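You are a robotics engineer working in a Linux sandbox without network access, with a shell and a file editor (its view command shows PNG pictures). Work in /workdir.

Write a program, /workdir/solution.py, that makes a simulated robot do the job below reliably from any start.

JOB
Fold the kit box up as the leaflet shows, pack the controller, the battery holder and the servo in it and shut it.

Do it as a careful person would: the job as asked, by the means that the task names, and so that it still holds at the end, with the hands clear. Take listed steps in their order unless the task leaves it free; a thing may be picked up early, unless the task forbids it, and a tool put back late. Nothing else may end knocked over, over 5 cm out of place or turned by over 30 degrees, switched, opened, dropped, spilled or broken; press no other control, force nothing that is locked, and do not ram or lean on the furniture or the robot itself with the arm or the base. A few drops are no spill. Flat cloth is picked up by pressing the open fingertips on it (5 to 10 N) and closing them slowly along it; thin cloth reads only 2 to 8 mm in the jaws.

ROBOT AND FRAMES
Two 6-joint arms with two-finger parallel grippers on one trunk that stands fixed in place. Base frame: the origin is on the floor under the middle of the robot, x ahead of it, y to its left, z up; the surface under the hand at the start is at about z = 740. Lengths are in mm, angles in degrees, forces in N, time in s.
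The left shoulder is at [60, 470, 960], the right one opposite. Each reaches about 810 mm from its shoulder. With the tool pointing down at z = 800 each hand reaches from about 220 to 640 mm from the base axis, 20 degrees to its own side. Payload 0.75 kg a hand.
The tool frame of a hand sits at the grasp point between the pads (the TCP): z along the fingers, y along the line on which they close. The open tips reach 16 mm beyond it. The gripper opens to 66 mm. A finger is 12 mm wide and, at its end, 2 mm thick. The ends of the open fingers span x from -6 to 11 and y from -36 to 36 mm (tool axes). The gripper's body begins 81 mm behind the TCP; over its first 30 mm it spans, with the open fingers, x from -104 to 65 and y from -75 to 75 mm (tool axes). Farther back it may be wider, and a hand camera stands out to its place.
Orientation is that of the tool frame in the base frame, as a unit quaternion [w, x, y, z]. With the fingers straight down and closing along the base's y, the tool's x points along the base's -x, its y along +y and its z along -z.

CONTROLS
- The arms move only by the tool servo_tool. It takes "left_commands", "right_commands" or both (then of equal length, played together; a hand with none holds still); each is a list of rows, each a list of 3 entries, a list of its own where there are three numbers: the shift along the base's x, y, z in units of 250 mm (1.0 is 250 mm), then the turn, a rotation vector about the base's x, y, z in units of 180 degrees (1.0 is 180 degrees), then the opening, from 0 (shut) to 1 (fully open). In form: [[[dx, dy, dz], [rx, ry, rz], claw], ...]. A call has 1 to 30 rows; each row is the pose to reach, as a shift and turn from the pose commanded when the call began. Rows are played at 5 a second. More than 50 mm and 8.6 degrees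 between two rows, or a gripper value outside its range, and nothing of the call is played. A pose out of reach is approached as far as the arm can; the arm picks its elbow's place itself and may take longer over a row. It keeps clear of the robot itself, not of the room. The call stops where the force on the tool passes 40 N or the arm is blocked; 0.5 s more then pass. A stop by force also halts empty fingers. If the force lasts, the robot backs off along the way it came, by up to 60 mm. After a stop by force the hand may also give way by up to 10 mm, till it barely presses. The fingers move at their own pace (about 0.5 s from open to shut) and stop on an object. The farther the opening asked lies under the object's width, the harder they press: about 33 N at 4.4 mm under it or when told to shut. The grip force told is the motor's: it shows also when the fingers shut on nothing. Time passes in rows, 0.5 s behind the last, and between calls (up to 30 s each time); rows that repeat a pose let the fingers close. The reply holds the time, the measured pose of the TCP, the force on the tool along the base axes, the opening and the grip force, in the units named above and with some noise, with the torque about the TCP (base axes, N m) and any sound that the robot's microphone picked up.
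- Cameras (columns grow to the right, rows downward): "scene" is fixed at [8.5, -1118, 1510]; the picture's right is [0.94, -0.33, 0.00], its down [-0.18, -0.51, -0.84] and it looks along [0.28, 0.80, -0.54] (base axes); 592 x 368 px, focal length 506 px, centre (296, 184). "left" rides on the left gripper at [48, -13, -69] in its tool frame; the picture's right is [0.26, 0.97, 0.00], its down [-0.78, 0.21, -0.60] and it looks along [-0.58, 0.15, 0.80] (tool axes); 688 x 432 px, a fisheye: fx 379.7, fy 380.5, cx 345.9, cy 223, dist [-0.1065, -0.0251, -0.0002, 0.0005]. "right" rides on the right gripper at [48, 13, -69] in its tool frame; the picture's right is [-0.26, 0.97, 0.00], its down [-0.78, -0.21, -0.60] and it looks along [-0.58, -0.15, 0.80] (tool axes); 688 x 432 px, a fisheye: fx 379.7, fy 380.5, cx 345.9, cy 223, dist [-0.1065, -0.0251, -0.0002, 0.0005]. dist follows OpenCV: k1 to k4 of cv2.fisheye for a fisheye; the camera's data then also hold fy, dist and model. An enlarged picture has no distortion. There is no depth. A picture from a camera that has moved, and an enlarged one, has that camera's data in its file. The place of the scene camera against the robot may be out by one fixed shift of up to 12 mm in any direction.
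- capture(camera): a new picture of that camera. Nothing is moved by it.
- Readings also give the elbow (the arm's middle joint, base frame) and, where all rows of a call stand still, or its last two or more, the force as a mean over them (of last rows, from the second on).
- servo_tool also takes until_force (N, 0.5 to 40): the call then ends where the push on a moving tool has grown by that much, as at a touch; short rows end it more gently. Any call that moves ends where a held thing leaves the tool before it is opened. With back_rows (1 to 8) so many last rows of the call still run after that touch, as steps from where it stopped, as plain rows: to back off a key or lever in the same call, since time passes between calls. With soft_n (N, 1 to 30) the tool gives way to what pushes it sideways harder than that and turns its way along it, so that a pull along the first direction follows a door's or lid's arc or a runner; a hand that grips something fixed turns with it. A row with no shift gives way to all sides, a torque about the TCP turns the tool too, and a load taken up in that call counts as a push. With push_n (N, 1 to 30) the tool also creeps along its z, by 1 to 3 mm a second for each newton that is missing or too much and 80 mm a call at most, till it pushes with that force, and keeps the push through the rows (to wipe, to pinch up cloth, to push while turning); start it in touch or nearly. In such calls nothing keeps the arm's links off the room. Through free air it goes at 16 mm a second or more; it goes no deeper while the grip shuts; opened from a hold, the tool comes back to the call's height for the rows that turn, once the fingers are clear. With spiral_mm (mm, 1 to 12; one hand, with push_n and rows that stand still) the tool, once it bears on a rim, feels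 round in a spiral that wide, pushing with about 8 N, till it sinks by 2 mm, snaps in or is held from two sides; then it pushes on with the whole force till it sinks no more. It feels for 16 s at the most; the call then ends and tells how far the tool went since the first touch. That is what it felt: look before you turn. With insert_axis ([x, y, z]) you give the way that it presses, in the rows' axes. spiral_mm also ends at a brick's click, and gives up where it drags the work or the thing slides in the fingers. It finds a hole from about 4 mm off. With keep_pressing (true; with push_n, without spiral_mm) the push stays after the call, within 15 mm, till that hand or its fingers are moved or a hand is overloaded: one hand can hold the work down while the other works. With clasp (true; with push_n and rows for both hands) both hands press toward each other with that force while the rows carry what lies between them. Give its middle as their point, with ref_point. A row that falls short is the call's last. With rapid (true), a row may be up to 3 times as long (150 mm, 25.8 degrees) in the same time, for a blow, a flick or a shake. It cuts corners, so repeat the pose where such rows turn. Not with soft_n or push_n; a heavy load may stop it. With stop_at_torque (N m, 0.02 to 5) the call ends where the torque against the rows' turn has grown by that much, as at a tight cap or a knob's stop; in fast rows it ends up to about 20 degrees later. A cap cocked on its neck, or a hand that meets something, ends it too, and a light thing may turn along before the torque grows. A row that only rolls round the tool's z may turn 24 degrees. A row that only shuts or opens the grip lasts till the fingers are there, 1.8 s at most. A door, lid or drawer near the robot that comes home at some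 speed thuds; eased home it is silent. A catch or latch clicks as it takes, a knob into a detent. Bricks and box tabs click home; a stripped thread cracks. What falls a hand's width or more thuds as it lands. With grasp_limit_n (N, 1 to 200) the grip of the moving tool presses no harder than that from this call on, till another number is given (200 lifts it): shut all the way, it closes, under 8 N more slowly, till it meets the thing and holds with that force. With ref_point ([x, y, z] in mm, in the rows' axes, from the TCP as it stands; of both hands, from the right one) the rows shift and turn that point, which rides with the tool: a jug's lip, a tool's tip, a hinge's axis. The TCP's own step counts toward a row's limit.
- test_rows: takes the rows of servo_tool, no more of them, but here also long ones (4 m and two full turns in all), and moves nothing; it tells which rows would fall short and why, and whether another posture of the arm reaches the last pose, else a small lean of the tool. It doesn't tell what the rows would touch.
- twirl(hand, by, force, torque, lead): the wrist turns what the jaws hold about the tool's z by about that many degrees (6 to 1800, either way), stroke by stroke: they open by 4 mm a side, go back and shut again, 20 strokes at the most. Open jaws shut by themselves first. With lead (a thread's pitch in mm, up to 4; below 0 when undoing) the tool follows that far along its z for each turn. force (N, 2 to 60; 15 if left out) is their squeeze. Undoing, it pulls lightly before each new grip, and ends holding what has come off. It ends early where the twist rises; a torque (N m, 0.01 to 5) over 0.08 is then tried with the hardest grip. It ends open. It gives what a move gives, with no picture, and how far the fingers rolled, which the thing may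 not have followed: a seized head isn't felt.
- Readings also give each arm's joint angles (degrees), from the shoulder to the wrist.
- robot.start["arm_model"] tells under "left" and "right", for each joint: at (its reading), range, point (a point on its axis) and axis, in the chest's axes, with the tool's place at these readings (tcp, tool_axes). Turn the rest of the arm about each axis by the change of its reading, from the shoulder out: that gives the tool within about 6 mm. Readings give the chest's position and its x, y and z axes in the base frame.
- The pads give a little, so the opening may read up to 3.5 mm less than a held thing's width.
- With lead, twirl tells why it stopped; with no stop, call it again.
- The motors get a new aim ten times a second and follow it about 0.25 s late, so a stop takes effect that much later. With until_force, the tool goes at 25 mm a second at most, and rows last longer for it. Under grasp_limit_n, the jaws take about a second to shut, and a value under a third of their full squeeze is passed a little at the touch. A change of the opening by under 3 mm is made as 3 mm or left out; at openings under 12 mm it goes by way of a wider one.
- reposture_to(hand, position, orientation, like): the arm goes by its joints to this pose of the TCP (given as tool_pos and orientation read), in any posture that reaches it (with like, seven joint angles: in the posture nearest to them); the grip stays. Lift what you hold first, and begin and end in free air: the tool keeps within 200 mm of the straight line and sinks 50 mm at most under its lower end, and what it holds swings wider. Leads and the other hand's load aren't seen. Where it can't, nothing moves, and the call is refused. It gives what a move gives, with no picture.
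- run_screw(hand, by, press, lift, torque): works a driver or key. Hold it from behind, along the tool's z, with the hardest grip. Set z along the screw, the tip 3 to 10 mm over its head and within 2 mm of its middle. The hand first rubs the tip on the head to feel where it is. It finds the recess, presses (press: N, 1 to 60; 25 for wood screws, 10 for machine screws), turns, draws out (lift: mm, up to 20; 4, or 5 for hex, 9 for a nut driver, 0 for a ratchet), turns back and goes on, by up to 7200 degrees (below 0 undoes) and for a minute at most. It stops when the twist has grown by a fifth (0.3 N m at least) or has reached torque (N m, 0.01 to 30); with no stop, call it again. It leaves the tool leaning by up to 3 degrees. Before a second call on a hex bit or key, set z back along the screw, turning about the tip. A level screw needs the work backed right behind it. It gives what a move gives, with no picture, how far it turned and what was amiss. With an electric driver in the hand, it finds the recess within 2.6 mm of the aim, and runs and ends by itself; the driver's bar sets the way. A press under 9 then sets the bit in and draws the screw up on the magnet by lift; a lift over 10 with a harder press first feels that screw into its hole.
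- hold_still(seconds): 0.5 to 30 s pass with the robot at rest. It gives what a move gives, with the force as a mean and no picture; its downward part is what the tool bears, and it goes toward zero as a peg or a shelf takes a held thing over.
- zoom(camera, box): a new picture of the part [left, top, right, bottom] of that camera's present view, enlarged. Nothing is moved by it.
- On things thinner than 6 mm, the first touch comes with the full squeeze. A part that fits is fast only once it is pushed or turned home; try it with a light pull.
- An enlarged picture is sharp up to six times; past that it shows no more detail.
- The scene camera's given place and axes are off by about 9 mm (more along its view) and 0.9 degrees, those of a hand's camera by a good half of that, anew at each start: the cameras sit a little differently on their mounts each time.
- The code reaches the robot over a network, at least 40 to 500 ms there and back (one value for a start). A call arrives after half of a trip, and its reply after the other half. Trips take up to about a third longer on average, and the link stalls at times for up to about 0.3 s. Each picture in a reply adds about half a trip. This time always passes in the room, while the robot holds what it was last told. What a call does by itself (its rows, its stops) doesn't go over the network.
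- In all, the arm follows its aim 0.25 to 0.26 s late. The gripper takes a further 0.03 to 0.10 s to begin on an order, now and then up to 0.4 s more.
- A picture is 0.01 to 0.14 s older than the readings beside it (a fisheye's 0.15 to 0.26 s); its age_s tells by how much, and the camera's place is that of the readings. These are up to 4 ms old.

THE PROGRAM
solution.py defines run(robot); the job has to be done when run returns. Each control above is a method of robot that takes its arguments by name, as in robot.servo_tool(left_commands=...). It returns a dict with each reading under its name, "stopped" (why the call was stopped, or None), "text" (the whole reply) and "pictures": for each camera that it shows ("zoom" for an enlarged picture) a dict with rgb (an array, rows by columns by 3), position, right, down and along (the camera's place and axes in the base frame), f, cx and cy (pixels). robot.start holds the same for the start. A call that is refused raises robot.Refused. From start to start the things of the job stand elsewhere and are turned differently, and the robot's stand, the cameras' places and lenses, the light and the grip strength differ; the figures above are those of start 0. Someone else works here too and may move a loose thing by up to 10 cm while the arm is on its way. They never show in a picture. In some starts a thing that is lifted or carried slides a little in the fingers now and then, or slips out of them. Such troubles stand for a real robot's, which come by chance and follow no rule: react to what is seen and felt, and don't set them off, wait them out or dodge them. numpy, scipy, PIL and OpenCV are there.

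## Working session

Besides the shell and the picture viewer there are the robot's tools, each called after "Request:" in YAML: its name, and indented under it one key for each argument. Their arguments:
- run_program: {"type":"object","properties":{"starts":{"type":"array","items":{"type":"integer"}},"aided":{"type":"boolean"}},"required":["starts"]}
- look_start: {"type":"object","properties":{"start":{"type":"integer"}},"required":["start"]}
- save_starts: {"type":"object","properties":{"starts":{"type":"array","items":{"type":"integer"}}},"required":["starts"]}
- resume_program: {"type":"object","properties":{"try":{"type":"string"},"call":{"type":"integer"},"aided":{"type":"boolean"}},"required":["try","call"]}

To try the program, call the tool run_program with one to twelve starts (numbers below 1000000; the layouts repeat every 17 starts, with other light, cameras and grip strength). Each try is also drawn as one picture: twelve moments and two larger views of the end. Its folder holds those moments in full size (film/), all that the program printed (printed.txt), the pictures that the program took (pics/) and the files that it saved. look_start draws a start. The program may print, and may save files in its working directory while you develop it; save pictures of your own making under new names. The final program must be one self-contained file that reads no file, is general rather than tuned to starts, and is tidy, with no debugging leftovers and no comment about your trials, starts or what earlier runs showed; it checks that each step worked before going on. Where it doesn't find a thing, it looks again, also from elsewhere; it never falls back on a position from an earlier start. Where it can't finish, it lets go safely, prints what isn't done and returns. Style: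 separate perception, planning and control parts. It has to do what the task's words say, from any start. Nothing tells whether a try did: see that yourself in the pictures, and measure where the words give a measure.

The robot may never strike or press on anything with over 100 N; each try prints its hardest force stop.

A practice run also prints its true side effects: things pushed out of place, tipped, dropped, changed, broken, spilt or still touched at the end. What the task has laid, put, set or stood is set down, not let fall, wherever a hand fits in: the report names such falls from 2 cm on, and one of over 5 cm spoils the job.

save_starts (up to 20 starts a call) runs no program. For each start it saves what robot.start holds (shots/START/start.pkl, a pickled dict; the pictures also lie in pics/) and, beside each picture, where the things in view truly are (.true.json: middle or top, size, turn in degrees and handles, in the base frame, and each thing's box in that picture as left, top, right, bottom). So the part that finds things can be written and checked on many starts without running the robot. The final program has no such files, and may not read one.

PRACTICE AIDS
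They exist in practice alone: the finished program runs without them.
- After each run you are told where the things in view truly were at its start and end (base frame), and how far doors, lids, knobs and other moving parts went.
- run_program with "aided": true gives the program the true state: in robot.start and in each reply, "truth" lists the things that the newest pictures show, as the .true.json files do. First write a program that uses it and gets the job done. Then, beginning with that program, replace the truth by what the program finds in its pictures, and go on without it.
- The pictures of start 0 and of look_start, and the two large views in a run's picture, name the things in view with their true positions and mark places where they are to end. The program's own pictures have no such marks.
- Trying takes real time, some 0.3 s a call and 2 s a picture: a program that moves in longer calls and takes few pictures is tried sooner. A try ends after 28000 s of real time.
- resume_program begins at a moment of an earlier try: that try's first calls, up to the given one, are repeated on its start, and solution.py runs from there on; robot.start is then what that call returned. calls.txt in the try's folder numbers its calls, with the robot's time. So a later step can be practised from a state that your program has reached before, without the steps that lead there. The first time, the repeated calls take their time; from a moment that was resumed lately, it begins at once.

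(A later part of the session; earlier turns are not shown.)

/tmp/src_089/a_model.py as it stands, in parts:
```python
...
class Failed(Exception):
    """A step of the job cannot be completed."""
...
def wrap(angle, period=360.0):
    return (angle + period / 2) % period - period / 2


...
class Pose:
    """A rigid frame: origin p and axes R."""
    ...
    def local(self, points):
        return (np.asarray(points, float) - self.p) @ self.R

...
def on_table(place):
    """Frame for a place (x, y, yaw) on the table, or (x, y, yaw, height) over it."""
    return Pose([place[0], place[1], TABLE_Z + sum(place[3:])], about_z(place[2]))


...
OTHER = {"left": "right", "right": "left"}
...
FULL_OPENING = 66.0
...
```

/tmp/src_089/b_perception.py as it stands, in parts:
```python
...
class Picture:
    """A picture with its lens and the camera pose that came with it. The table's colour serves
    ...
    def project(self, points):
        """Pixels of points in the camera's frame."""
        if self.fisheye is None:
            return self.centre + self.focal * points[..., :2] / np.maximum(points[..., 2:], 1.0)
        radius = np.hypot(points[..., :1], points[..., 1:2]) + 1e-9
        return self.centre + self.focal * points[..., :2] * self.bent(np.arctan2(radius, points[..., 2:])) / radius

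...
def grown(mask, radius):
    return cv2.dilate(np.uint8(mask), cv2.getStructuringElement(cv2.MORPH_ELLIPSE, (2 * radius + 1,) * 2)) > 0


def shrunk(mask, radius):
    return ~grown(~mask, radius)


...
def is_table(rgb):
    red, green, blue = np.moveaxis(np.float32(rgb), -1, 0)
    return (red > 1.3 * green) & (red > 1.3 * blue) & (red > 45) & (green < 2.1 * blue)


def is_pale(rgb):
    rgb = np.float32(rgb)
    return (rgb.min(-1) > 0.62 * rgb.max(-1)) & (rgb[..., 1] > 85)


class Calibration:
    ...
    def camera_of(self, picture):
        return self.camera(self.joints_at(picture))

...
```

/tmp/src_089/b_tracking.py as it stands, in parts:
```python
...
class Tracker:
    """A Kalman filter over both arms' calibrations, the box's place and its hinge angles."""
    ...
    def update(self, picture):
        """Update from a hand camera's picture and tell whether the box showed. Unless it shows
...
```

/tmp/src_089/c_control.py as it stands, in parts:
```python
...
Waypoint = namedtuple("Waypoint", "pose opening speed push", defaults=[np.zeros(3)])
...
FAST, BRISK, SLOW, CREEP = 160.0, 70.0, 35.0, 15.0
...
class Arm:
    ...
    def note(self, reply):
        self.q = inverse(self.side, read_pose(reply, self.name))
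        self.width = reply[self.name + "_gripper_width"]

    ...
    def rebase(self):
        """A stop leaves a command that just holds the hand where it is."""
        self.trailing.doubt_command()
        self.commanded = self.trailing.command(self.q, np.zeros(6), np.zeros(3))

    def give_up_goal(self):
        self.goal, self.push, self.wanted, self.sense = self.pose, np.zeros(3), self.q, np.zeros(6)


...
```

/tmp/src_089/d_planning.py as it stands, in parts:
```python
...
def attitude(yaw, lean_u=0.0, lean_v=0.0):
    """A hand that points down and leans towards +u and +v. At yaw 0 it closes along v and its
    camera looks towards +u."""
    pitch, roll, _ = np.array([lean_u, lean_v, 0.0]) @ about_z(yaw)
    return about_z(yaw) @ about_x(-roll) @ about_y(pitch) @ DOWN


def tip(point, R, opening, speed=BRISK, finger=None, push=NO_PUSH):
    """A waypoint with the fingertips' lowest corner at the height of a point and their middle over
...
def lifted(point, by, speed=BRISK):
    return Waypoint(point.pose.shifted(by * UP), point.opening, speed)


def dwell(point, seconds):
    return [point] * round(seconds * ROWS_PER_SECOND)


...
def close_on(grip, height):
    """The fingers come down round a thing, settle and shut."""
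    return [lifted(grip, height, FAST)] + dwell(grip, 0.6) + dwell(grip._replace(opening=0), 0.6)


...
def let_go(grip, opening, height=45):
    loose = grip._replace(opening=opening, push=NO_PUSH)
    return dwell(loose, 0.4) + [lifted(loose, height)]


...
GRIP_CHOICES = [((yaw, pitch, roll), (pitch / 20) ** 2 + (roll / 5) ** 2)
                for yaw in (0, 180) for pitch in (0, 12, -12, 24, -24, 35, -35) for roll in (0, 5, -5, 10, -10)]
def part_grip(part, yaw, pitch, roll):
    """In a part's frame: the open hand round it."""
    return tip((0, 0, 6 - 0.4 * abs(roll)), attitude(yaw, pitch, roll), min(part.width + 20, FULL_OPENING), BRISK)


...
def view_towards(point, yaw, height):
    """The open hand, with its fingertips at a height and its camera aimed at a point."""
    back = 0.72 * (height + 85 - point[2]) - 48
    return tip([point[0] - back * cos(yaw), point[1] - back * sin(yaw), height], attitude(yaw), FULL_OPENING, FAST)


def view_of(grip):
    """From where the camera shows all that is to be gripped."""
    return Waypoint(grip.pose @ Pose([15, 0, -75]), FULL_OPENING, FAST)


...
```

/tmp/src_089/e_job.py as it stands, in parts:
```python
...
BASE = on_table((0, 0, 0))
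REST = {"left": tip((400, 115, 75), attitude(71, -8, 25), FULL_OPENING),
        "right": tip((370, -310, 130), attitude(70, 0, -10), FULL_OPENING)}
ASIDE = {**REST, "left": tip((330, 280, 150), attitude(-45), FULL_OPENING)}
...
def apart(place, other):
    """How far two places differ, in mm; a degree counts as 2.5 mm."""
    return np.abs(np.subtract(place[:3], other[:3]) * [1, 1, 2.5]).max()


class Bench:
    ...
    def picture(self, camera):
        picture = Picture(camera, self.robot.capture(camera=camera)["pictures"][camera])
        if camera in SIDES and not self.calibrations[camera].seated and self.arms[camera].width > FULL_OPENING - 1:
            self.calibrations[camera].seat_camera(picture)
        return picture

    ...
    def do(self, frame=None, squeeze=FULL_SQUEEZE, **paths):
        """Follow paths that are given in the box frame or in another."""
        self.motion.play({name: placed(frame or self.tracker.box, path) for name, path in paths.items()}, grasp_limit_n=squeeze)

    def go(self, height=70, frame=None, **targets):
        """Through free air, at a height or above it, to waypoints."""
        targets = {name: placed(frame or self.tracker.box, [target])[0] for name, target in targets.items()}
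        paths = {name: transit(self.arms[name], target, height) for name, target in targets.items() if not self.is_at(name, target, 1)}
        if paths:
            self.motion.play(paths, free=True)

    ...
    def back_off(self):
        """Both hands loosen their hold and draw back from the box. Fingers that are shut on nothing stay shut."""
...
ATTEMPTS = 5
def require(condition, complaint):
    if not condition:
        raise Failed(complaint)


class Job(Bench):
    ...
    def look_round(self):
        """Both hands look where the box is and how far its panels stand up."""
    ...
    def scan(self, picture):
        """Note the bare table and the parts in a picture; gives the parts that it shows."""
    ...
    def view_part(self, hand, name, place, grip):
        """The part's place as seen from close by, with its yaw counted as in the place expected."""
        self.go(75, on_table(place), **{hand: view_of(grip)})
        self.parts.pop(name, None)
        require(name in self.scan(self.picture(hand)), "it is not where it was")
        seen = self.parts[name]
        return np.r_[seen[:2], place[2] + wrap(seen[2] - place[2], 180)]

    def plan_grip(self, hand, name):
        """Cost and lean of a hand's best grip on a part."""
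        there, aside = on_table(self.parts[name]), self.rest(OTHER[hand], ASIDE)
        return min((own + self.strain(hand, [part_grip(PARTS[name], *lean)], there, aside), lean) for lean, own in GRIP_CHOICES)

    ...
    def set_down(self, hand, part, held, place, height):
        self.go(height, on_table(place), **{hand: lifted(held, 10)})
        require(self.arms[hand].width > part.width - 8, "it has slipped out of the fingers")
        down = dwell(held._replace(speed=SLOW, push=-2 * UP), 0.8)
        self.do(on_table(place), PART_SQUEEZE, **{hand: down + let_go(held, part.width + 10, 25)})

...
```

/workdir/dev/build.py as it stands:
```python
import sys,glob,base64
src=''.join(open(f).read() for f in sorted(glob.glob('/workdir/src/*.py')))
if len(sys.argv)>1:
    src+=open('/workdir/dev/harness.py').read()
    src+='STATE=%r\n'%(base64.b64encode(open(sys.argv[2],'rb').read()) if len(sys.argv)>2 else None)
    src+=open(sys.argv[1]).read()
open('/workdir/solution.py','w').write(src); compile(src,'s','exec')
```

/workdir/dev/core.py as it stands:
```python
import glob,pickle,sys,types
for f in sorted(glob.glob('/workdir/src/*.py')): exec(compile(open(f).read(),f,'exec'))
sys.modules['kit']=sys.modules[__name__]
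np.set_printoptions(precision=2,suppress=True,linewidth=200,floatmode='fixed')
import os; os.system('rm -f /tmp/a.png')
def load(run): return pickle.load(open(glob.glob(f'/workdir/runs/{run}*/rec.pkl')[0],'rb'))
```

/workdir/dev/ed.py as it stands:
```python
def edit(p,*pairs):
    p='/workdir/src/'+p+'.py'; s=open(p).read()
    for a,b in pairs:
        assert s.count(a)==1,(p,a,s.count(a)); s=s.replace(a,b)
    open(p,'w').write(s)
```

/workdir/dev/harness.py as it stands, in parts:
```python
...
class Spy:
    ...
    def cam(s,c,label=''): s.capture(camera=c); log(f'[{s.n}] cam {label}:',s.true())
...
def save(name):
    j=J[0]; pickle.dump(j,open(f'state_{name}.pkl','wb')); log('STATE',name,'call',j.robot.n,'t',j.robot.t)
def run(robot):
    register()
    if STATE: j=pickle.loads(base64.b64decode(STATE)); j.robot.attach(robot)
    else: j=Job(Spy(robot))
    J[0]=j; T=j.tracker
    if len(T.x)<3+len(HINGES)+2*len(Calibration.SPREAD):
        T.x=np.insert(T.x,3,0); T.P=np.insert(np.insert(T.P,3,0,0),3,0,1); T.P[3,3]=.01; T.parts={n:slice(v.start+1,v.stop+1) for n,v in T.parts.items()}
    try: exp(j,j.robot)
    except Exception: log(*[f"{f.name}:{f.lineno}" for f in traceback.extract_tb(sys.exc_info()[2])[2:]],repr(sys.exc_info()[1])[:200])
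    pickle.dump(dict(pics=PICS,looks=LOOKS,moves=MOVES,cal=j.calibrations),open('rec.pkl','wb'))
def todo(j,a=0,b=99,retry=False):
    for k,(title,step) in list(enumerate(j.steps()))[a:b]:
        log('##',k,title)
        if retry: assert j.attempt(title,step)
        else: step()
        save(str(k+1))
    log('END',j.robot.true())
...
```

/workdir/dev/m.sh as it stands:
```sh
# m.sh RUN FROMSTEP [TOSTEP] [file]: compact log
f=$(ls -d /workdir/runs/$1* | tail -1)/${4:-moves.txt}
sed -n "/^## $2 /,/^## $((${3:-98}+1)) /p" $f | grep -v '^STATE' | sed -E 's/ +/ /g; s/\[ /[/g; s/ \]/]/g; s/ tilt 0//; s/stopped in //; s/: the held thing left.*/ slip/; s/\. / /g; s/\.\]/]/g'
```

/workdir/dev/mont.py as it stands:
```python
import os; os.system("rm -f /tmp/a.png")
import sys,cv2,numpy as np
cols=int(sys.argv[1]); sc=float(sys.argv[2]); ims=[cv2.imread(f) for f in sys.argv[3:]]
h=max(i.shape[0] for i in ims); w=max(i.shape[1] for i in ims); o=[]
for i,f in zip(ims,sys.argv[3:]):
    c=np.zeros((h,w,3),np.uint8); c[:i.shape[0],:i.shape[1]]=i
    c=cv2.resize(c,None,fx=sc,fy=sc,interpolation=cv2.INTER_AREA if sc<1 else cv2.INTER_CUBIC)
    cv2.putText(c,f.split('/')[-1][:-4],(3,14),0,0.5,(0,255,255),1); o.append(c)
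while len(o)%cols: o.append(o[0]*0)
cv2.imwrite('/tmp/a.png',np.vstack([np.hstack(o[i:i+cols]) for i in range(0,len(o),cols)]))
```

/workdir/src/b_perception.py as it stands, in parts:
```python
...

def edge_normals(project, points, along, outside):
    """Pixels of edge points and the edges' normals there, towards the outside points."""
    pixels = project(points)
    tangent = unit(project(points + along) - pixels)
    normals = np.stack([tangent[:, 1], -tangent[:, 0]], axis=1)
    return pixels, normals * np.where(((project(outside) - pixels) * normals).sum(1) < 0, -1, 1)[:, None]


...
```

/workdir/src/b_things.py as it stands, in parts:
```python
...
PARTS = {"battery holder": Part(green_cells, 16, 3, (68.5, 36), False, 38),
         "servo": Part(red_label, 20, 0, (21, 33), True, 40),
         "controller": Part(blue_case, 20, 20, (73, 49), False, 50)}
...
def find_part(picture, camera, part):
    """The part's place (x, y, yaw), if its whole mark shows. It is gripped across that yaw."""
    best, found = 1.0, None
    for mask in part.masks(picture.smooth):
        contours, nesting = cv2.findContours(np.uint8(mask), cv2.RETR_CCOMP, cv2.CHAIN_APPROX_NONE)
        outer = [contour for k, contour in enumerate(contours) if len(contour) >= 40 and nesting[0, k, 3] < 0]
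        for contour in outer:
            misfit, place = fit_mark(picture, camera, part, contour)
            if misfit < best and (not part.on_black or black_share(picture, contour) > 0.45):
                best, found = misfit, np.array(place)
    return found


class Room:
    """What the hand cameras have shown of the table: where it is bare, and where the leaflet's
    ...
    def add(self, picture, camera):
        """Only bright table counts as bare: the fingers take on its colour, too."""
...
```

View /tmp/a.png

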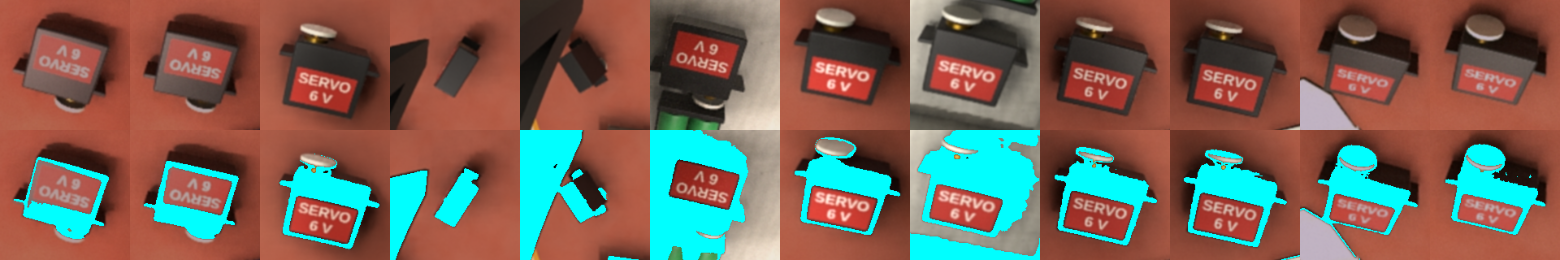

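```bash
cd /workdir/dev && python3 - <<'E'
from ed import edit
edit('b_things',('''Part = namedtuple("Part", "masks level depth size on_black width")
''','''def black_top(rgb):
    """Only an upward face is plain black; the others take on the table's colour."""
    return [grown(shrunk((rgb[..., 0] < 1.3 * rgb[..., 1]) & (rgb[..., 1] < level), 4), 4) for level in (55, 75, 115)]


Part = namedtuple("Part", "masks level depth size on_black width")
'''),('''         "controller": Part(blue_case, 20, 20, (73, 49), False, 50)}
''','''         "controller": Part(blue_case, 20, 20, (73, 49), False, 50)}
TUMBLED = {"battery holder": [Part(black_top, 20, 20, (75, 39), False, 38)],
           "servo": [Part(black_top, 20, 20, (35.5, 39.5), False, 40), Part(black_top, 41, 36, (40, 20), False, 20)],
           "controller": []}
'''))
edit('d_planning',('''def view_of(grip):
    """From where the camera shows all that is to be gripped."""
    return Waypoint(grip.pose @ Pose([15, 0, -75]), FULL_OPENING, FAST)
''','''def views_of(grip):
    """From where the camera shows all that is to be gripped, close by and farther off."""
    return [Waypoint(grip.pose @ Pose(back), FULL_OPENING, FAST) for back in ([15, 0, -75], [30, 0, -125])]
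'''))
edit('e_job',('''        self.tracker, self.room, self.parts = Tracker(self.calibrations), Room(), {}
''','''        self.tracker, self.room = Tracker(self.calibrations), Room()
        self.parts, self.postures, self.dropped = {}, {}, set()
'''),('''        seen = {name: find_part(picture, camera, part) for name, part in PARTS.items()}
        seen = {name: place for name, place in seen.items() if place is not None}
        self.parts.update(seen)
        return seen
''','''        seen = {}
        for name in PARTS:
            for part in [PARTS[name]] + TUMBLED[name] * (name in self.dropped):
                place = find_part(picture, camera, part)
                if place is not None:
                    seen[name], self.postures[name] = place, part
                    break
        self.parts.update(seen)
        return seen
'''),('''            self.go(100, BASE, left=view_towards((x, y, 0), yaw, 170), right=REST["right"])
            self.scan(self.picture("left"))
''','''            with suppress(Failed):
                self.go(100, BASE, left=view_towards((x, y, 0), yaw, 170), right=REST["right"])
                self.scan(self.picture("left"))
'''),('''        self.go(75, on_table(place), **{hand: view_of(grip)})
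        self.parts.pop(name, None)
        require(name in self.scan(self.picture(hand)), "it is not where it was")
        seen = self.parts[name]
        return np.r_[seen[:2], place[2] + wrap(seen[2] - place[2], 180)]
''','''        self.parts.pop(name, None)
        for view in views_of(grip):
            self.go(75, on_table(place), **{hand: view})
            seen = self.scan(self.picture(hand)).get(name)
            if seen is not None:
                return np.r_[seen[:2], place[2] + wrap(seen[2] - place[2], 180)]
        raise Failed("it is not where it was")
'''),('''[part_grip(PARTS[name], *lean)], there, aside), lean) for lean, own in GRIP_CHOICES)
''','''[part_grip(self.postures[name], *lean)], there, aside), lean)
                   for lean, own in GRIP_CHOICES)
'''),('''        part = PARTS[name]
        self.go(100, BASE, **{OTHER[hand]: ASIDE[OTHER[hand]]})
        for _ in range(ATTEMPTS):
            expected, grip = self.parts[name], part_grip(part, *self.plan_grip(hand, name)[1])
            place = self.view_part(hand, name, expected, grip)
            if apart(place, expected) < 25:
''','''        self.go(100, BASE, **{OTHER[hand]: ASIDE[OTHER[hand]]})
        for _ in range(ATTEMPTS):
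            expected, part = self.parts[name], self.postures[name]
            grip = part_grip(part, *self.plan_grip(hand, name)[1])
            place = self.view_part(hand, name, expected, grip)
            if apart(place, expected) < 25 and part is self.postures[name]:
'''),('''                self.set_down(hand, part, held, place, height)
            raise
''','''                self.set_down(hand, part, held, place, height)
            raise
'''),('''        except Failed:
            if self.arms[hand].width > part.width - 4:
''','''        except Failed:
            self.dropped.add(name)
            if self.arms[hand].width > part.width - 4:
'''),('ATTEMPTS = 5','ATTEMPTS = 8'))
E
python3 - <<'E'
import re
s=open('/workdir/dev/harness.py').read()
s=s.replace("    J[0]=j; T=j.tracker\n","    J[0]=j; T=j.tracker\n    j.__dict__.setdefault('dropped',set()); j.postures=dict(PARTS)\n")
s=s.replace("j=J[0]; pickle.dump(j,open(f'state_{name}.pkl','wb'));","j=J[0]; keep,j.postures=j.postures,{}; pickle.dump(j,open(f'state_{name}.pkl','wb')); j.postures=keep;")
open('/workdir/dev/harness.py','w').write(s)
E
cat > t.py <<'E'
from core import *
from multiprocessing import Pool
def one(run):
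    R=load(run); o=[]
    for n,c,d,T in R['pics']:
        if c!='left': continue
        p=Picture(c,d); cam=R['cal'][c].camera_of(p); t={x['name']:x for x in T}
        for name,parts in TUMBLED.items():
            for k,part in enumerate(parts):
                f=find_part(p,cam,part)
                if f is not None: o.append((run[-3:],n,name[:4],k,f.round().astype(int).tolist(),round(np.linalg.norm(f[:2]-t[name]['centre'][:2])) if name in t else None,p.project(cam.local([*f[:2],760])).astype(int).tolist()))
    return o
cv2.setNumThreads(1)
for r in Pool(2).map(one,sys.argv[1:]):
    for x in r: print(*x)
E
python3 t.py $(ls -d ../runs/089_* | xargs -n1 basename) | head -50
```

```text
140 3 serv 1 [490, 128, -86] 96 [574, 217]
140 26 serv 1 [528, 219, 5] 71 [408, 212]
141 21 serv 1 [477, 46, 23] 55 [255, 228]
141 42 serv 1 [479, 401, 7] 138 [512, 39]
141 128 serv 0 [496, 272, 68] 44 [629, 277]
141 128 serv 1 [463, 226, -22] 41 [626, 250]
142 12 batt 0 [538, 166, 48] 165 [252, 355]
142 28 serv 1 [530, 207, 48] 266 [592, 93]
142 91 serv 1 [510, 249, 50] 235 [610, 95]
142 196 serv 1 [296, 296, -50] 5 [274, 157]
142 198 serv 0 [397, 168, 87] 159 [144, 124]
142 198 serv 1 [391, 178, -3] 147 [152, 114]
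142 200 serv 1 [296, 297, -47] 6 [451, 35]
142 206 serv 1 [513, 252, 50] 219 [590, 93]
142 210 serv 1 [296, 296, -54] 4 [148, 64]
142 212 serv 1 [295, 298, -66] 7 [232, 222]
142 227 serv 1 [296, 296, -50] 4 [275, 156]
142 231 serv 1 [296, 297, -46] 6 [451, 35]
142 235 serv 1 [482, 272, 47] 185 [629, 136]
142 237 serv 1 [513, 252, 51] 218 [589, 93]
142 241 serv 1 [295, 297, -54] 6 [153, 61]
142 243 serv 1 [294, 298, -66] 7 [231, 223]
142 258 serv 1 [296, 296, -50] 4 [277, 155]
142 262 serv 1 [296, 298, -46] 6 [451, 36]
142 268 serv 1 [513, 252, 50] 219 [591, 93]
142 272 serv 1 [296, 297, -55] 5 [153, 62]
142 274 serv 1 [294, 297, -65] 7 [230, 223]
142 289 serv 1 [296, 296, -49] 4 [276, 158]
142 293 serv 1 [296, 297, -46] 6 [450, 36]
142 303 serv 1 [296, 296, -54] 5 [155, 60]
142 305 serv 1 [294, 298, -66] 7 [231, 222]
143 158 batt 0 [425, 307, 4] 100 [663, 246]
143 158 serv 1 [413, 257, 4] 66 [653, 230]
144 12 serv 1 [408, 159, 22] 56 [180, 284]
144 159 serv 1 [445, 348, 66] 104 [636, 99]
144 168 serv 1 [444, 349, 67] 104 [635, 93]
144 180 serv 1 [444, 348, 67] 89 [636, 95]
144 196 serv 1 [438, 344, 67] 255 [644, 190]
145 9 batt 0 [567, 138, -57] 285 [646, 133]
145 75 serv 1 [438, 256, 75] 105 [627, 139]
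145 114 batt 0 [443, 258, 78] 137 [655, 223]
145 114 serv 1 [411, 175, -13] 168 [627, 163]
145 140 serv 1 [409, 179, -15] 167 [606, 165]
146 77 batt 0 [596, -604, -76] 986 [68, 75]
146 77 serv 0 [601, -621, 14] 927 [67, 75]
146 77 serv 1 [562, -477, -76] 778 [76, 72]
146 101 serv 0 [487, 250, 61] 138 [624, 262]
146 101 serv 1 [460, 210, -29] 125 [619, 237]
146 142 batt 0 [175, 313, 90] 276 [636, 69]
146 142 serv 1 [201, 320, 1] 158 [620, 90]
```

```bash
cd /workdir/dev && cat > t2.py <<'E'
import cv2,numpy as np
L=[(140,3,574,217),(140,26,408,212),(141,21,255,228),(141,42,512,39),(142,12,252,355),(142,198,148,120),(142,206,590,93),(144,12,180,284),(144,159,636,99),(146,77,68,75)]
T=[]
for s,n,x,y in L:
    a=cv2.imread(f'/workdir/runs/089_start{s}/c{n:03d}_left.jpg'); cv2.circle(a,(x,y),4,(255,255,0),1); a=np.pad(a,((70,70),(70,70),(0,0))); T.append(a[y:y+140,x:x+140])
cv2.imwrite('/tmp/a.png',np.hstack(T))
E
python3 t2.py
```

```text
(no output)
```

View /tmp/a.png

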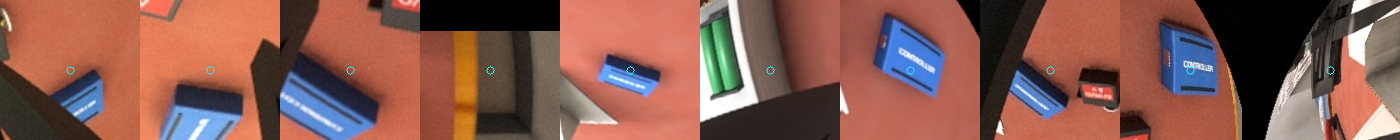

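```bash
cd /workdir/dev && python3 - <<'E'
from ed import edit
edit('b_things',('''    return [grown(shrunk((rgb[..., 0] < 1.3 * rgb[..., 1]) & (rgb[..., 1] < level), 4), 4) for level in (55, 75, 115)]


Part = namedtuple("Part", "masks level depth size on_black width")
PARTS = {"battery holder": Part(green_cells, 16, 3, (68.5, 36), False, 38),
         "servo": Part(red_label, 20, 0, (21, 33), True, 40),
         "controller": Part(blue_case, 20, 20, (73, 49), False, 50)}
TUMBLED = {"battery holder": [Part(black_top, 20, 20, (75, 39), False, 38)],
           "servo": [Part(black_top, 20, 20, (35.5, 39.5), False, 40), Part(black_top, 41, 36, (40, 20), False, 20)],
           "controller": []}


def black_share(picture, contour):
    """How much of the band round a red outline is black, or grey where the light glances off it."""
    inside = cv2.drawContours(np.zeros(picture.smooth.shape[:2], np.uint8), [contour], 0, 1, cv2.FILLED) > 0
    light_and_tint = picture.smooth @ np.float32([[1, 1], [0, -1], [0, 0]])
    band = light_and_tint[grown(inside, 3) & ~grown(inside, 1)]
    return (band < [0.8, 0.45] * np.median(light_and_tint[inside], axis=0)).all(1).mean()
''','''    plain = rgb.max(-1) < 1.25 * rgb.min(-1) + 3
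    return [grown(shrunk(plain & (rgb[..., 1] < level), 4), 4) for level in (55, 75, 115)]


def on_black(rgb, inside):
    """Whether a red mark has a rim that is black, or grey where the light glances off it."""
    light_and_tint = rgb @ np.float32([[1, 1], [0, -1], [0, 0]])
    rim = light_and_tint[grown(inside, 3) & ~grown(inside, 1)]
    return (rim < [0.8, 0.45] * np.median(light_and_tint[inside], axis=0)).all(1).mean() > 0.45


def in_the_open(rgb, inside):
    """Whether a mark has table or white card all round it, beyond its own shade."""
    reach = int(0.5 * inside.sum() ** 0.5)
    around = rgb[grown(inside, reach + 2) & ~grown(inside, reach)]
    return (is_table(around) | is_pale(around)).mean() > 0.7


Part = namedtuple("Part", "masks level depth size setting width")
PARTS = {"battery holder": Part(green_cells, 16, 3, (68.5, 36), None, 38),
         "servo": Part(red_label, 20, 0, (21, 33), on_black, 40),
         "controller": Part(blue_case, 20, 20, (73, 49), None, 50)}
TUMBLED = {"battery holder": [Part(black_top, 20, 20, (75, 39), in_the_open, 38)],
           "servo": [Part(black_top, 20, 20, (35.5, 39.5), in_the_open, 40), Part(black_top, 41, 36, (40, 20), in_the_open, 20)],
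           "controller": []}
'''),('''            if misfit < best and (not part.on_black or black_share(picture, contour) > 0.45):
''','''            if misfit < best and (not part.setting or part.setting(picture.smooth, filled(contour, mask.shape))):
'''))
edit('b_perception',('''def edge_normals(''','''def filled(contour, shape):
    return cv2.drawContours(np.zeros(shape, np.uint8), [contour], 0, 1, cv2.FILLED) > 0


def edge_normals('''))
E
python3 t.py $(ls -d ../runs/089_* | xargs -n1 basename) | tr '\n' ';'
```

```text
140 95 serv 1 [351, 97, 65] 216 [662, 51];142 196 serv 1 [296, 296, -49] 5 [274, 157];142 200 serv 1 [296, 297, -46] 6 [451, 35];142 210 serv 1 [296, 297, -55] 5 [149, 64];142 227 serv 1 [296, 296, -49] 5 [275, 156];142 231 serv 1 [296, 297, -46] 5 [451, 35];142 241 serv 1 [295, 297, -55] 6 [153, 61];142 258 serv 1 [296, 296, -50] 5 [277, 154];142 262 serv 1 [296, 297, -46] 6 [451, 36];142 272 serv 1 [296, 297, -55] 5 [153, 62];142 289 serv 1 [296, 296, -50] 5 [277, 157];142 293 serv 1 [296, 297, -46] 6 [450, 36];142 303 serv 1 [296, 297, -55] 5 [155, 60];147 151 serv 1 [331, 210, 60] 61 [657, 46];
```

```bash
cd /workdir && grep "STATE 1[56]" runs/089_start142/log.txt; echo 'def exp(j,r): todo(j,16,retry=True)' > dev/e1.py; python3 dev/build.py dev/e1.py runs/089_start142/state_16.pkl; sh dev/m.sh 089_start142 15 15 | tail -32
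```

```text
STATE 15 call 153 t 380.4
STATE 16 call 180 t 425.8
 154 t384 l [1 213 30] e [-0.4 0.6 -1] F [10 -11 -9] w8.5 33N
 155 t386 l [0 83 69] e [0.4 0.1 -1.8] F [1 -1 -9] w30.3 0N
 156 t388 l~ [-66 86 109] e [-0.8 0.6 -0.5] F [1 -2 -9] w66.0 0N
 156 t388 r~ [-4 -396 132] e [-1.2 0.3 -0.7] F [12 7 -3] w66.0 0N
[157] look l ok 101 0.74 [400.7 85.9 -4] T402,84,-3 back=2 nw=87/93
 158 t391 l~ [-29 198 82] e [0.2 -0.4 1.3] F [11 -6 -5] w66.0 0N
[159] scan batt[378 267 75]/380,267,76 serv[287 312 50]/282,304,51 cont[504 268 48]/508,266,49
 160 t395 l [-34 178 6] e [1.3 -0.7 -0] F [-2 1 6] w39.4 19N
 !! 161 row 10 (left hand) slip
 161 t398 l~ [-35 29 37] e [0 0 0] F [-4 3 -1] w4.8 0N
 162 t399 l [-37 30 48] e [-1.8 1.5 -4.5] F [0 1 -8] w25.2 0N
 163 t400 l [-39 30 58] e [-2.5 0.3 -4.8] F [1 0 -9] w44.9 0N
 164 t402 l [-40 30 93] e [-1.8 0.8 -5.1] F [2 -1 -8] w64.9 0N
 165 t405 l~ [-38 23 168] e [-0.2 0.4 -1.8] F [-1 1 -8] w64.9 0N
 165 t405 r~ [-10 -379 171] e [-0.4 -0.6 0.8] F [-8 -7 -2] w66.0 0N
[166] look l ok 153 0.85 [400.7 85.8 -3.8] T402,84,-3 
[167] look r ok 230 0.85 [400.5 84.8 -3.7] T402,84,-3 
 168 t408 l~ [-64 86 108] e [1.7 1.1 -1.5] F [12 -11 -3] w64.9 0N
 168 t408 r~ [-4 -395 133] e [0.7 0.7 0.5] F [1 3 7] w66.0 0N
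[169] look l ok 101 0.77 [400.7 85.6 -3.8] T402,84,-3 nw=88/93
 170 t411 l~ [-178 269 170] e [-0.7 -1.4 -0.1] F [11 -7 -2] w64.9 0N
[171] scan serv[288 311 50]/282,304,51 cont[503 265 49]/508,266,49
 172 t413 l~ [-32 245 168] e [-0 -0.8 -2.3] F [-12 3 -1] w64.9 0N
[173] scan batt[372 121 0]/373,123,1 cont[504 267 48]/508,266,49
 174 t416 l~ [-47 32 83] e [-0.9 0.7 2] F [-10 12 1] w64.9 0N
[175] scan batt[376 124 0]/373,123,1 serv[289 312 50]/282,304,51
 176 t420 l [-27 37 6] e [0.5 0.2 0.5] F [0 1 6] w39.4 20N
 177 t422 l~ [-33 27 21] e [0.1 0.1 1.6] F [0 -2 5] w39.4 20N
 178 t424 l [-33 28 33] e [-0.3 1 -1.6] F [-1 1 -8] w48.6 0N
 179 t426 l~ [-48 26 83] e [0.5 -0.9 -0.4] F [12 -13 -6] w66.0 0N
[180] scan batt[367 117 -4]/365,116,-4 serv[289 312 49]/282,304,51
## 16 pack the servo
```

Request:
resume_program:
  try: "089_start142"
  call: 180
  aided: true

```text
start 142: the program ran to its end; ended at 530 s after 56 calls; force stops 0; side effects: kit battery was dropped, not set down; battery holder was let fall 5 cm into its place; picture: runs/090_start142/film.png
truly, at the start (base frame, mm): kit box middle [341.0, -151.0, 741.0], turned 161.0 degrees; controller middle [565.0, 149.0, 750.0], turned 47.0 degrees; kit box inside top [340.0, -153.0, 743.0], turned 161.0 degrees; battery holder middle [375.0, 138.0, 750.0], turned 76.0 degrees; servo middle [282.0, 304.0, 750.0], turned 141.0 degrees; kit box front wall middle [377.0, -45.0, 741.0], turned to -0.0 degrees (shut 90.0, open 0.0); kit box right side middle [230.0, -113.0, 741.0], turned to 0.0 degrees (shut 90.0, open 0.0); kit box wall top middle [387.0, -18.0, 741.0], turned to -0.0 degrees (shut 90.0, open 0.0); kit box right front ear middle [267.0, -7.0, 741.0], turned to -0.0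 degrees (shut 90.0, open 0.0); kit box left side middle [451.0, -190.0, 741.0], turned to 0.0 degrees (shut 90.0, open 0.0); kit box back wall middle [304.0, -257.0, 741.0], turned to -0.0 degrees (shut 90.0, open 0.0); kit box inner wall middle [396.0, 9.0, 741.0], turned to -0.0 degrees (shut 90.0, open 0.0); kit box left front ear middle [488.0, -83.0, 741.0], turned to -0.0 degrees (shut 90.0, open 0.0); kit box right back ear middle [193.0, -219.0, 741.0], turned to 0.0 degrees (shut 90.0, open 0.0); kit box left back ear middle [415.0, -295.0, 741.0], turned to 0.0 degrees (shut 90.0, open 0.0); kit box lid middle [269.0, -358.0, 741.0], turned to -0.0 degrees (shut 90.0, open 0.0)
truly, at the end (base frame, mm): kit box wall top middle [392.0, 54.0, 793.0], turned to 87.1 degrees (shut 90.0, open 0.0); kit box lid flap middle [391.0, 46.0, 772.0], turned to 87.5 degrees (shut 90.0, open 0.0); kit box inner wall middle [392.0, 50.0, 768.0], turned to 92.1 degrees (shut 90.0, open 0.0); kit box front wall middle [392.0, 57.0, 767.0], turned to 89.4 degrees (shut 90.0, open 0.0); kit box lid middle [382.0, -36.0, 793.0], turned to 92.1 degrees (shut 90.0, open 0.0); kit box right lid wing middle [297.0, -23.0, 773.0], turned to 92.7 degrees (shut 90.0, open 0.0); kit box right side middle [292.0, -19.0, 767.0], turned to 89.2 degrees (shut 90.0, open 0.0); kit box left side middle [474.0, -39.0, 767.0], turned to 90.0 degrees (shut 90.0, open 0.0); kit box back wall middle [373.0, -116.0, 767.0], turned to 87.5 degrees (shut 90.0, open 0.0); leaflet middle [651.0, -174.0, 873.0], turned -87.0 degrees
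truly, parts that move: kit box front wall turns from 90 (shut) to 0 (open) degrees: -0 at the start, -0.1 to 90.5 on the way, 89.4 at the end; kit box right side turns from 90 (shut) to 0 (open) degrees: 0 at the start, 0 to 149.6 on the way, 89.2 at the end; kit box wall top turns from 90 (shut) to 0 (open) degrees: -0 at the start, -0 to 97.5 on the way, 87.1 at the end; kit box right front ear turns from 90 (shut) to 0 (open) degrees: -0 at the start, -39.7 to 151.9 on the way, 89.6 at the end; kit box left side turns from 90 (shut) to 0 (open) degrees: 0 at the start, 0 to 155.2 on the way, 90 at the end; kit box back wall turns from 90 (shut) to 0 (open) degrees: -0 at the start, -0.6 to 87.5 on the way, 87.5 at the end; kit box inner wall turns from 90 (shut) to 0 (open) degrees: -0 at the start, -0 to 102.4 on the way, 92.1 at the end; kit box left front ear turns from 90 (shut) to 0 (open) degrees: -0 at the start, -58.6 to 147 on the way, 89.6 at the end
Could not pack the servo: stopped in row 6 (left hand): the held thing left the tool; the commanded pose is now the measured one.
```

```bash
cd /workdir && sh dev/m.sh 090_start142 16 16 | tail -22; n=$(sh dev/m.sh 090_start142 16 16 | grep scan | tail -2 | sed 's/\[\([0-9]*\)\].*/runs\/090_start142\/c\1_left.jpg/'); m=$(sh dev/m.sh 090_start142 17 17 | grep scan | tail -1 | sed 's/\[\([0-9]*\)\].*/runs\/090_start142\/c\1_left.jpg/'); python3 dev/mont.py 3 0.7 $n $m
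```

```text
 !! 186 row 6 (left hand) slip
 186 t437 l~ [-57 136 71] e [0 0 0] F [0 1 0] w0.0 26N
 187 t438 l [-59 138 82] e [-2.2 2 -4.2] F [1 -1 -9] w0.0 26N
 188 t440 l [-61 141 93] e [-1.8 3.3 -4.2] F [0 1 -10] w0.0 26N
 189 t441 l [-61 142 130] e [-0.4 1.3 -2.8] F [1 0 -9] w0.0 26N
 190 t444 l~ [-39 22 169] e [-2.2 1.8 -0.6] F [-12 13 -3] w66.0 0N
 190 t444 r~ [-7 -380 168] e [1.9 0.7 -1.8] F [-7 -7 -2] w66.0 0N
[191] look l ok 149 0.84 [400.2 88.4 -4.1] T402,87,-3 
[192] look r ok 223 0.84 [399.9 87.4 -4.1] T402,87,-3 
 193 t446 l~ [-65 85 109] e [0.5 0 -1.2] F [12 -11 -4] w66.0 0N
 193 t446 r~ [-3 -400 132] e [-1.2 -1.8 -0.6] F [3 3 6] w66.0 0N
[194] look l ok 102 0.76 [400.1 88 -4.1] T402,87,-3 
 195 t449 l~ [-176 266 170] e [2 -0.9 -0.4] F [11 -6 -3] w66.0 0N
[196] scan serv[335 319 51]/329,313,52 cont[504 265 49]/508,266,49
 197 t452 l~ [-89 213 82] e [0.6 -0.3 0.7] F [-10 5 3] w66.0 0N
[198] scan serv[335 321 51]/329,313,52
 199 t456 l [-82 229 6] e [-0.4 1.4 -0.5] F [-4 1 4] w39.1 19N
 200 t459 l~ [44 29 18] e [-0.1 1.5 -0.7] F [-4 3 4] w39.1 20N
 201 t462 l [45 28 32] e [0.6 0.8 -1.4] F [0 0 -8] w50.3 0N
 202 t463 l~ [29 26 82] e [0 -1.2 -1.6] F [19 -14 -5] w66.0 0N
[203] scan serv[445 113 -4]/436,113,-3
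## 17 pack the controller
```

View /tmp/a.png

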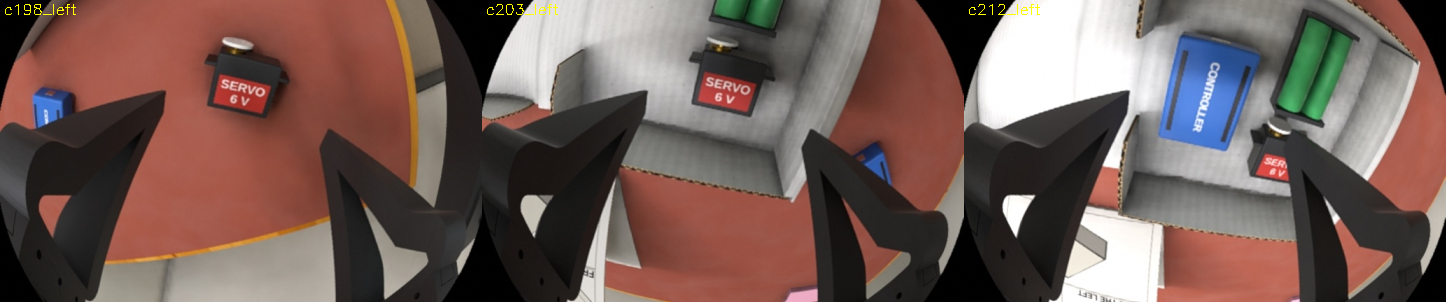

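```bash
cd /workdir && cat > dev/e1.py <<'E'
def exp(j,r):
    r.n=186
    for a in j.arms.values(): a.note(r.start); a.rebase(); a.give_up_goal()
    j.arms['left'].opening=j.arms['left'].jaws=0
    j.dropped.add('servo'); del j.parts['servo']; j.back_off(); j.look_round()
    todo(j,16,retry=True)
E
python3 dev/build.py dev/e1.py runs/089_start142/state_16.pkl
```

```text
(no output)
```

Request:
resume_program:
  try: "089_start142"
  call: 186
  aided: true

```text
start 142: the program ran to its end; ended at 531 s after 50 calls; force stops 0; side effects: kit battery was dropped, not set down; battery holder was let fall 5 cm into its place; picture: runs/091_start142/film.png
truly, at the start (base frame, mm): kit box middle [341.0, -151.0, 741.0], turned 161.0 degrees; controller middle [565.0, 149.0, 750.0], turned 47.0 degrees; kit box inside top [340.0, -153.0, 743.0], turned 161.0 degrees; battery holder middle [375.0, 138.0, 750.0], turned 76.0 degrees; servo middle [282.0, 304.0, 750.0], turned 141.0 degrees; kit box front wall middle [377.0, -45.0, 741.0], turned to -0.0 degrees (shut 90.0, open 0.0); kit box right side middle [230.0, -113.0, 741.0], turned to 0.0 degrees (shut 90.0, open 0.0); kit box wall top middle [387.0, -18.0, 741.0], turned to -0.0 degrees (shut 90.0, open 0.0); kit box right front ear middle [267.0, -7.0, 741.0], turned to -0.0 degrees (shut 90.0, open 0.0); kit box left side middle [451.0, -190.0, 741.0], turned to 0.0 degrees (shut 90.0, open 0.0); kit box back wall middle [304.0, -257.0, 741.0], turned to -0.0 degrees (shut 90.0, open 0.0); kit box inner wall middle [396.0, 9.0, 741.0], turned to -0.0 degrees (shut 90.0, open 0.0); kit box left front ear middle [488.0, -83.0, 741.0], turned to -0.0 degrees (shut 90.0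, open 0.0); kit box right back ear middle [193.0, -219.0, 741.0], turned to 0.0 degrees (shut 90.0, open 0.0); kit box left back ear middle [415.0, -295.0, 741.0], turned to 0.0 degrees (shut 90.0, open 0.0); kit box lid middle [269.0, -358.0, 741.0], turned to -0.0 degrees (shut 90.0, open 0.0)
truly, at the end (base frame, mm): kit box wall top middle [389.0, 54.0, 793.0], turned to 87.2 degrees (shut 90.0, open 0.0); kit box lid flap middle [388.0, 46.0, 772.0], turned to 87.5 degrees (shut 90.0, open 0.0); kit box inner wall middle [389.0, 50.0, 768.0], turned to 92.0 degrees (shut 90.0, open 0.0); kit box front wall middle [390.0, 57.0, 767.0], turned to 89.4 degrees (shut 90.0, open 0.0); kit box lid middle [379.0, -36.0, 793.0], turned to 92.2 degrees (shut 90.0, open 0.0); kit box right lid wing middle [294.0, -23.0, 773.0], turned to 92.7 degrees (shut 90.0, open 0.0); kit box right side middle [289.0, -19.0, 767.0], turned to 89.3 degrees (shut 90.0, open 0.0); kit box left side middle [471.0, -39.0, 767.0], turned to 90.0 degrees (shut 90.0, open 0.0); kit box back wall middle [370.0, -116.0, 767.0], turned to 87.5 degrees (shut 90.0, open 0.0); leaflet middle [651.0, -174.0, 873.0], turned -87.0 degrees
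truly, parts that move: kit box front wall turns from 90 (shut) to 0 (open) degrees: -0 at the start, -0 to 90.4 on the way, 89.4 at the end; kit box right side turns from 90 (shut) to 0 (open) degrees: 0 at the start, 0 to 89.3 on the way, 89.3 at the end; kit box wall top turns from 90 (shut) to 0 (open) degrees: -0 at the start, -0 to 87.8 on the way, 87.2 at the end; kit box right front ear turns from 90 (shut) to 0 (open) degrees: -0 at the start, -0 to 89.9 on the way, 89.6 at the end; kit box left side turns from 90 (shut) to 0 (open) degrees: 0 at the start, 0 to 90 on the way, 90 at the end; kit box back wall turns from 90 (shut) to 0 (open) degrees: -0 at the start, -0 to 87.5 on the way, 87.5 at the end; kit box inner wall turns from 90 (shut) to 0 (open) degrees: -0 at the start, -0 to 92.8 on the way, 92 at the end; kit box left front ear turns from 90 (shut) to 0 (open) degrees: -0 at the start, -0 to 89.9 on the way, 89.6 at the end
```

```bash
cd /workdir && sh dev/m.sh 091_start142 16 16 | head -40; n=$(sh dev/m.sh 091_start142 16 16 | grep scan | tail -2 | sed 's/\[\([0-9]*\)\].*/runs\/091_start142\/c\1_left.jpg/'); m=$(sh dev/m.sh 091_start142 17 17 | grep scan | tail -1 | sed 's/\[\([0-9]*\)\].*/runs\/091_start142\/c\1_left.jpg/'); python3 dev/mont.py 3 0.7 $n $m
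```

```text
## 16 pack the servo
 193 t448 l~ [-67 88 102] e [-1.6 2.8 -8.3] F [11 -11 -4] w66.0 0N
 193 t448 r~ [-17 -405 132] e [-0.8 -0.6 -1] F [2 2 5] w66.0 0N
[194] look l ok 101 0.75 [400.2 93.4 -2] T402,92,-2 nw=89/93
 195 t451 l~ [-169 270 168] e [-0.7 2.8 -1.5] F [11 -7 -3] w66.0 0N
[196] scan serv[447 112 -1]/436,117,-2 cont[503 266 49]/508,266,49
 197 t454 l~ [15 19 78] e [-0.5 -0.2 0.6] F [-12 12 2] w66.0 0N
[198] scan serv[445 119 -3]/436,117,-2
 199 t458 l [44 28 6] e [0.1 0.8 -0.6] F [2 -2 7] w39.1 19N
 200 t460 l~ [43 27 18] e [-0.9 -0.3 -0.8] F [2 -2 4] w39.1 19N
 201 t462 l [43 28 32] e [-0.7 1.4 -2] F [0 0 -9] w50.3 0N
 202 t464 l~ [13 27 78] e [-0.8 0 -1.9] F [12 -13 -6] w66.0 0N
[203] scan serv[443 121 -2]/433,119,-1
## 17 pack the controller
```

View /tmp/a.png

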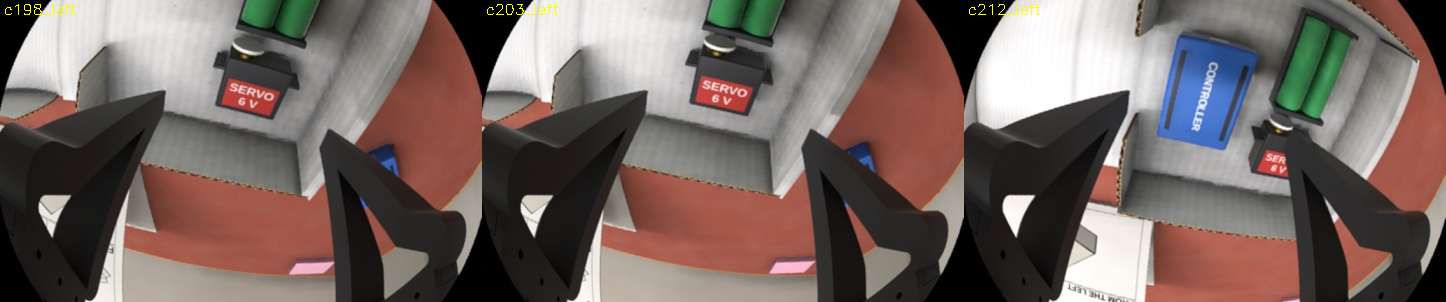

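```bash
cd /workdir && cat > dev/e1.py <<'E'
def exp(j,r):
    S=1
    part=PARTS['servo']; j.go(100,BASE,right=ASIDE['right'])
    yaw=j.plan_grip('left','servo')[1][0]
    place=j.view_part('left','servo',j.parts['servo'],part_grip(part,yaw,0,0)); F=on_table(place)
    g=tip((0,0,9),attitude(yaw,-S*42,0),60)
    j.go(60,F,left=lifted(g,40))
    j.grip('left',close_on(g,40),40,F,20)
    e=tip((0,0,31 if S>0 else 12),attitude(yaw,S*42,0),0)
    j.do(F,20,left=[lifted(g._replace(opening=0),40),lifted(e,20)]+dwell(e,.6))
    j.do(F,20,left=let_go(e,66,60))
    r.cam('left')
    j.dropped.add('servo'); del j.parts['servo']; j.back_off(); j.look_round()
    todo(j,16,retry=True)
E
python3 dev/build.py dev/e1.py runs/089_start142/state_16.pkl
```

```text
(no output)
```

Request:
resume_program:
  try: "089_start142"
  call: 180
  aided: true

```text
start 142: the program ran to its end; ended at 434 s after 4 calls; force stops 0; side effects: kit servo is still touched; kit battery was dropped, not set down; battery holder was let fall 5 cm into its place; picture: runs/092_start142/film.png
truly, at the start (base frame, mm): kit box middle [341.0, -151.0, 741.0], turned 161.0 degrees; controller middle [565.0, 149.0, 750.0], turned 47.0 degrees; kit box inside top [340.0, -153.0, 743.0], turned 161.0 degrees; battery holder middle [375.0, 138.0, 750.0], turned 76.0 degrees; servo middle [282.0, 304.0, 750.0], turned 141.0 degrees; kit box front wall middle [377.0, -45.0, 741.0], turned to -0.0 degrees (shut 90.0, open 0.0); kit box right side middle [230.0, -113.0, 741.0], turned to 0.0 degrees (shut 90.0, open 0.0); kit box wall top middle [387.0, -18.0, 741.0], turned to -0.0 degrees (shut 90.0, open 0.0); kit box right front ear middle [267.0, -7.0, 741.0], turned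 to -0.0 degrees (shut 90.0, open 0.0); kit box left side middle [451.0, -190.0, 741.0], turned to 0.0 degrees (shut 90.0, open 0.0); kit box back wall middle [304.0, -257.0, 741.0], turned to -0.0 degrees (shut 90.0, open 0.0); kit box inner wall middle [396.0, 9.0, 741.0], turned to -0.0 degrees (shut 90.0, open 0.0); kit box left front ear middle [488.0, -83.0, 741.0], turned to -0.0 degrees (shut 90.0, open 0.0); kit box right back ear middle [193.0, -219.0, 741.0], turned to 0.0 degrees (shut 90.0, open 0.0); kit box left back ear middle [415.0, -295.0, 741.0], turned to 0.0 degrees (shut 90.0, open 0.0); kit box lid middle [269.0, -358.0, 741.0], turned to -0.0 degrees (shut 90.0, open 0.0)
truly, at the end (base frame, mm): kit box middle [402.0, 87.0, 741.0], turned 177.0 degrees; controller middle [508.0, 266.0, 750.0], turned 49.0 degrees; kit box inside top [402.0, 85.0, 743.0], turned 177.0 degrees; battery holder middle [365.0, 116.0, 753.0], turned -4.0 degrees; servo middle [281.0, 304.0, 750.0], turned 140.0 degrees; kit box right front ear middle [344.0, 174.0, 767.0], turned to 89.6 degrees (shut 90.0, open 0.0); kit box lid flap middle [384.0, -216.0, 767.0], turned to 81.1 degrees (shut 90.0, open 0.0); kit box front wall middle [407.0, 174.0, 767.0], turned to 89.4 degrees (shut 90.0, open 0.0); kit box wall top middle [407.0, 170.0, 793.0], turned to 87.5 degrees (shut 90.0, open 0.0); kit box inner wall middle [407.0, 167.0, 768.0], turned to 91.7 degrees (shut 90.0, open 0.0); kit box right side middle [310.0, 93.0, 767.0], turned to 89.1 degrees (shut 90.0, open 0.0); kit box lid middle [389.0, -132.0, 745.0], turned to -1.8 degrees (shut 90.0, open 0.0); kit box right lid wing middle [303.0, -130.0, 765.0], turned to 92.8 degrees (shut 90.0, open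 0.0); kit box left lid wing middle [474.0, -140.0, 765.0], turned to 92.8 degrees (shut 90.0, open 0.0); kit box right back ear middle [334.0, 7.0, 767.0], turned to 89.0 degrees (shut 90.0, open 0.0); leaflet middle [651.0, -174.0, 873.0], turned -87.0 degrees
truly, parts that move: kit box front wall turns from 90 (shut) to 0 (open) degrees: -0 at the start, -0 to 89.4 on the way, 89.4 at the end; kit box right side turns from 90 (shut) to 0 (open) degrees: 0 at the start, 0 to 89.1 on the way, 89.1 at the end; kit box wall top turns from 90 (shut) to 0 (open) degrees: -0 at the start, -0 to 87.5 on the way, 87.5 at the end; kit box right front ear turns from 90 (shut) to 0 (open) degrees: -0 at the start, -0 to 89.6 on the way, 89.6 at the end; kit box left side turns from 90 (shut) to 0 (open) degrees: 0 at the start, 0 to 90 on the way, 90 at the end; kit box back wall turns from 90 (shut) to 0 (open) degrees: -0 at the start, -0 to 2.8 on the way, 2.8 at the end; kit box inner wall turns from 90 (shut) to 0 (open) degrees: -0 at the start, -0 to 91.7 on the way, 91.7 at the end; kit box left front ear turns from 90 (shut) to 0 (open) degrees: -0 at the start, -0 to -0 on the way, -0 at the end
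```

```bash
cd /workdir && R=092_start142; head -12 runs/$R/moves.txt | cut -c1-150; sh dev/m.sh $R 16 16 | grep -v '~\|look'| head -24; n=$(grep "scan.*serv\|cam" runs/$R/moves.txt | head -6 | sed "s/\[\([0-9]*\)\].*/runs\/$R\/c\1_left.jpg/"); python3 dev/mont.py 3 0.6 $n
```

```text
  181 t428 l~ [-135  207   83] e [-0.1  0.5  2.1] F [11 -7 -6] w66.0 0N
[182] scan serv[288 312  50]/282,304,51
  183 t431 l~ [-127  219   51] e [ 0.1  0.3 -1.1] F [1 0 6] w61.9 0N
  184 t434 l  [-127  219   12] e [ 0.2  0.4 -0.2] F [-3  2  6] w50.7 18N
grip:1546 Failed('the left hand has shut on 51 mm, not on 40 mm')
```

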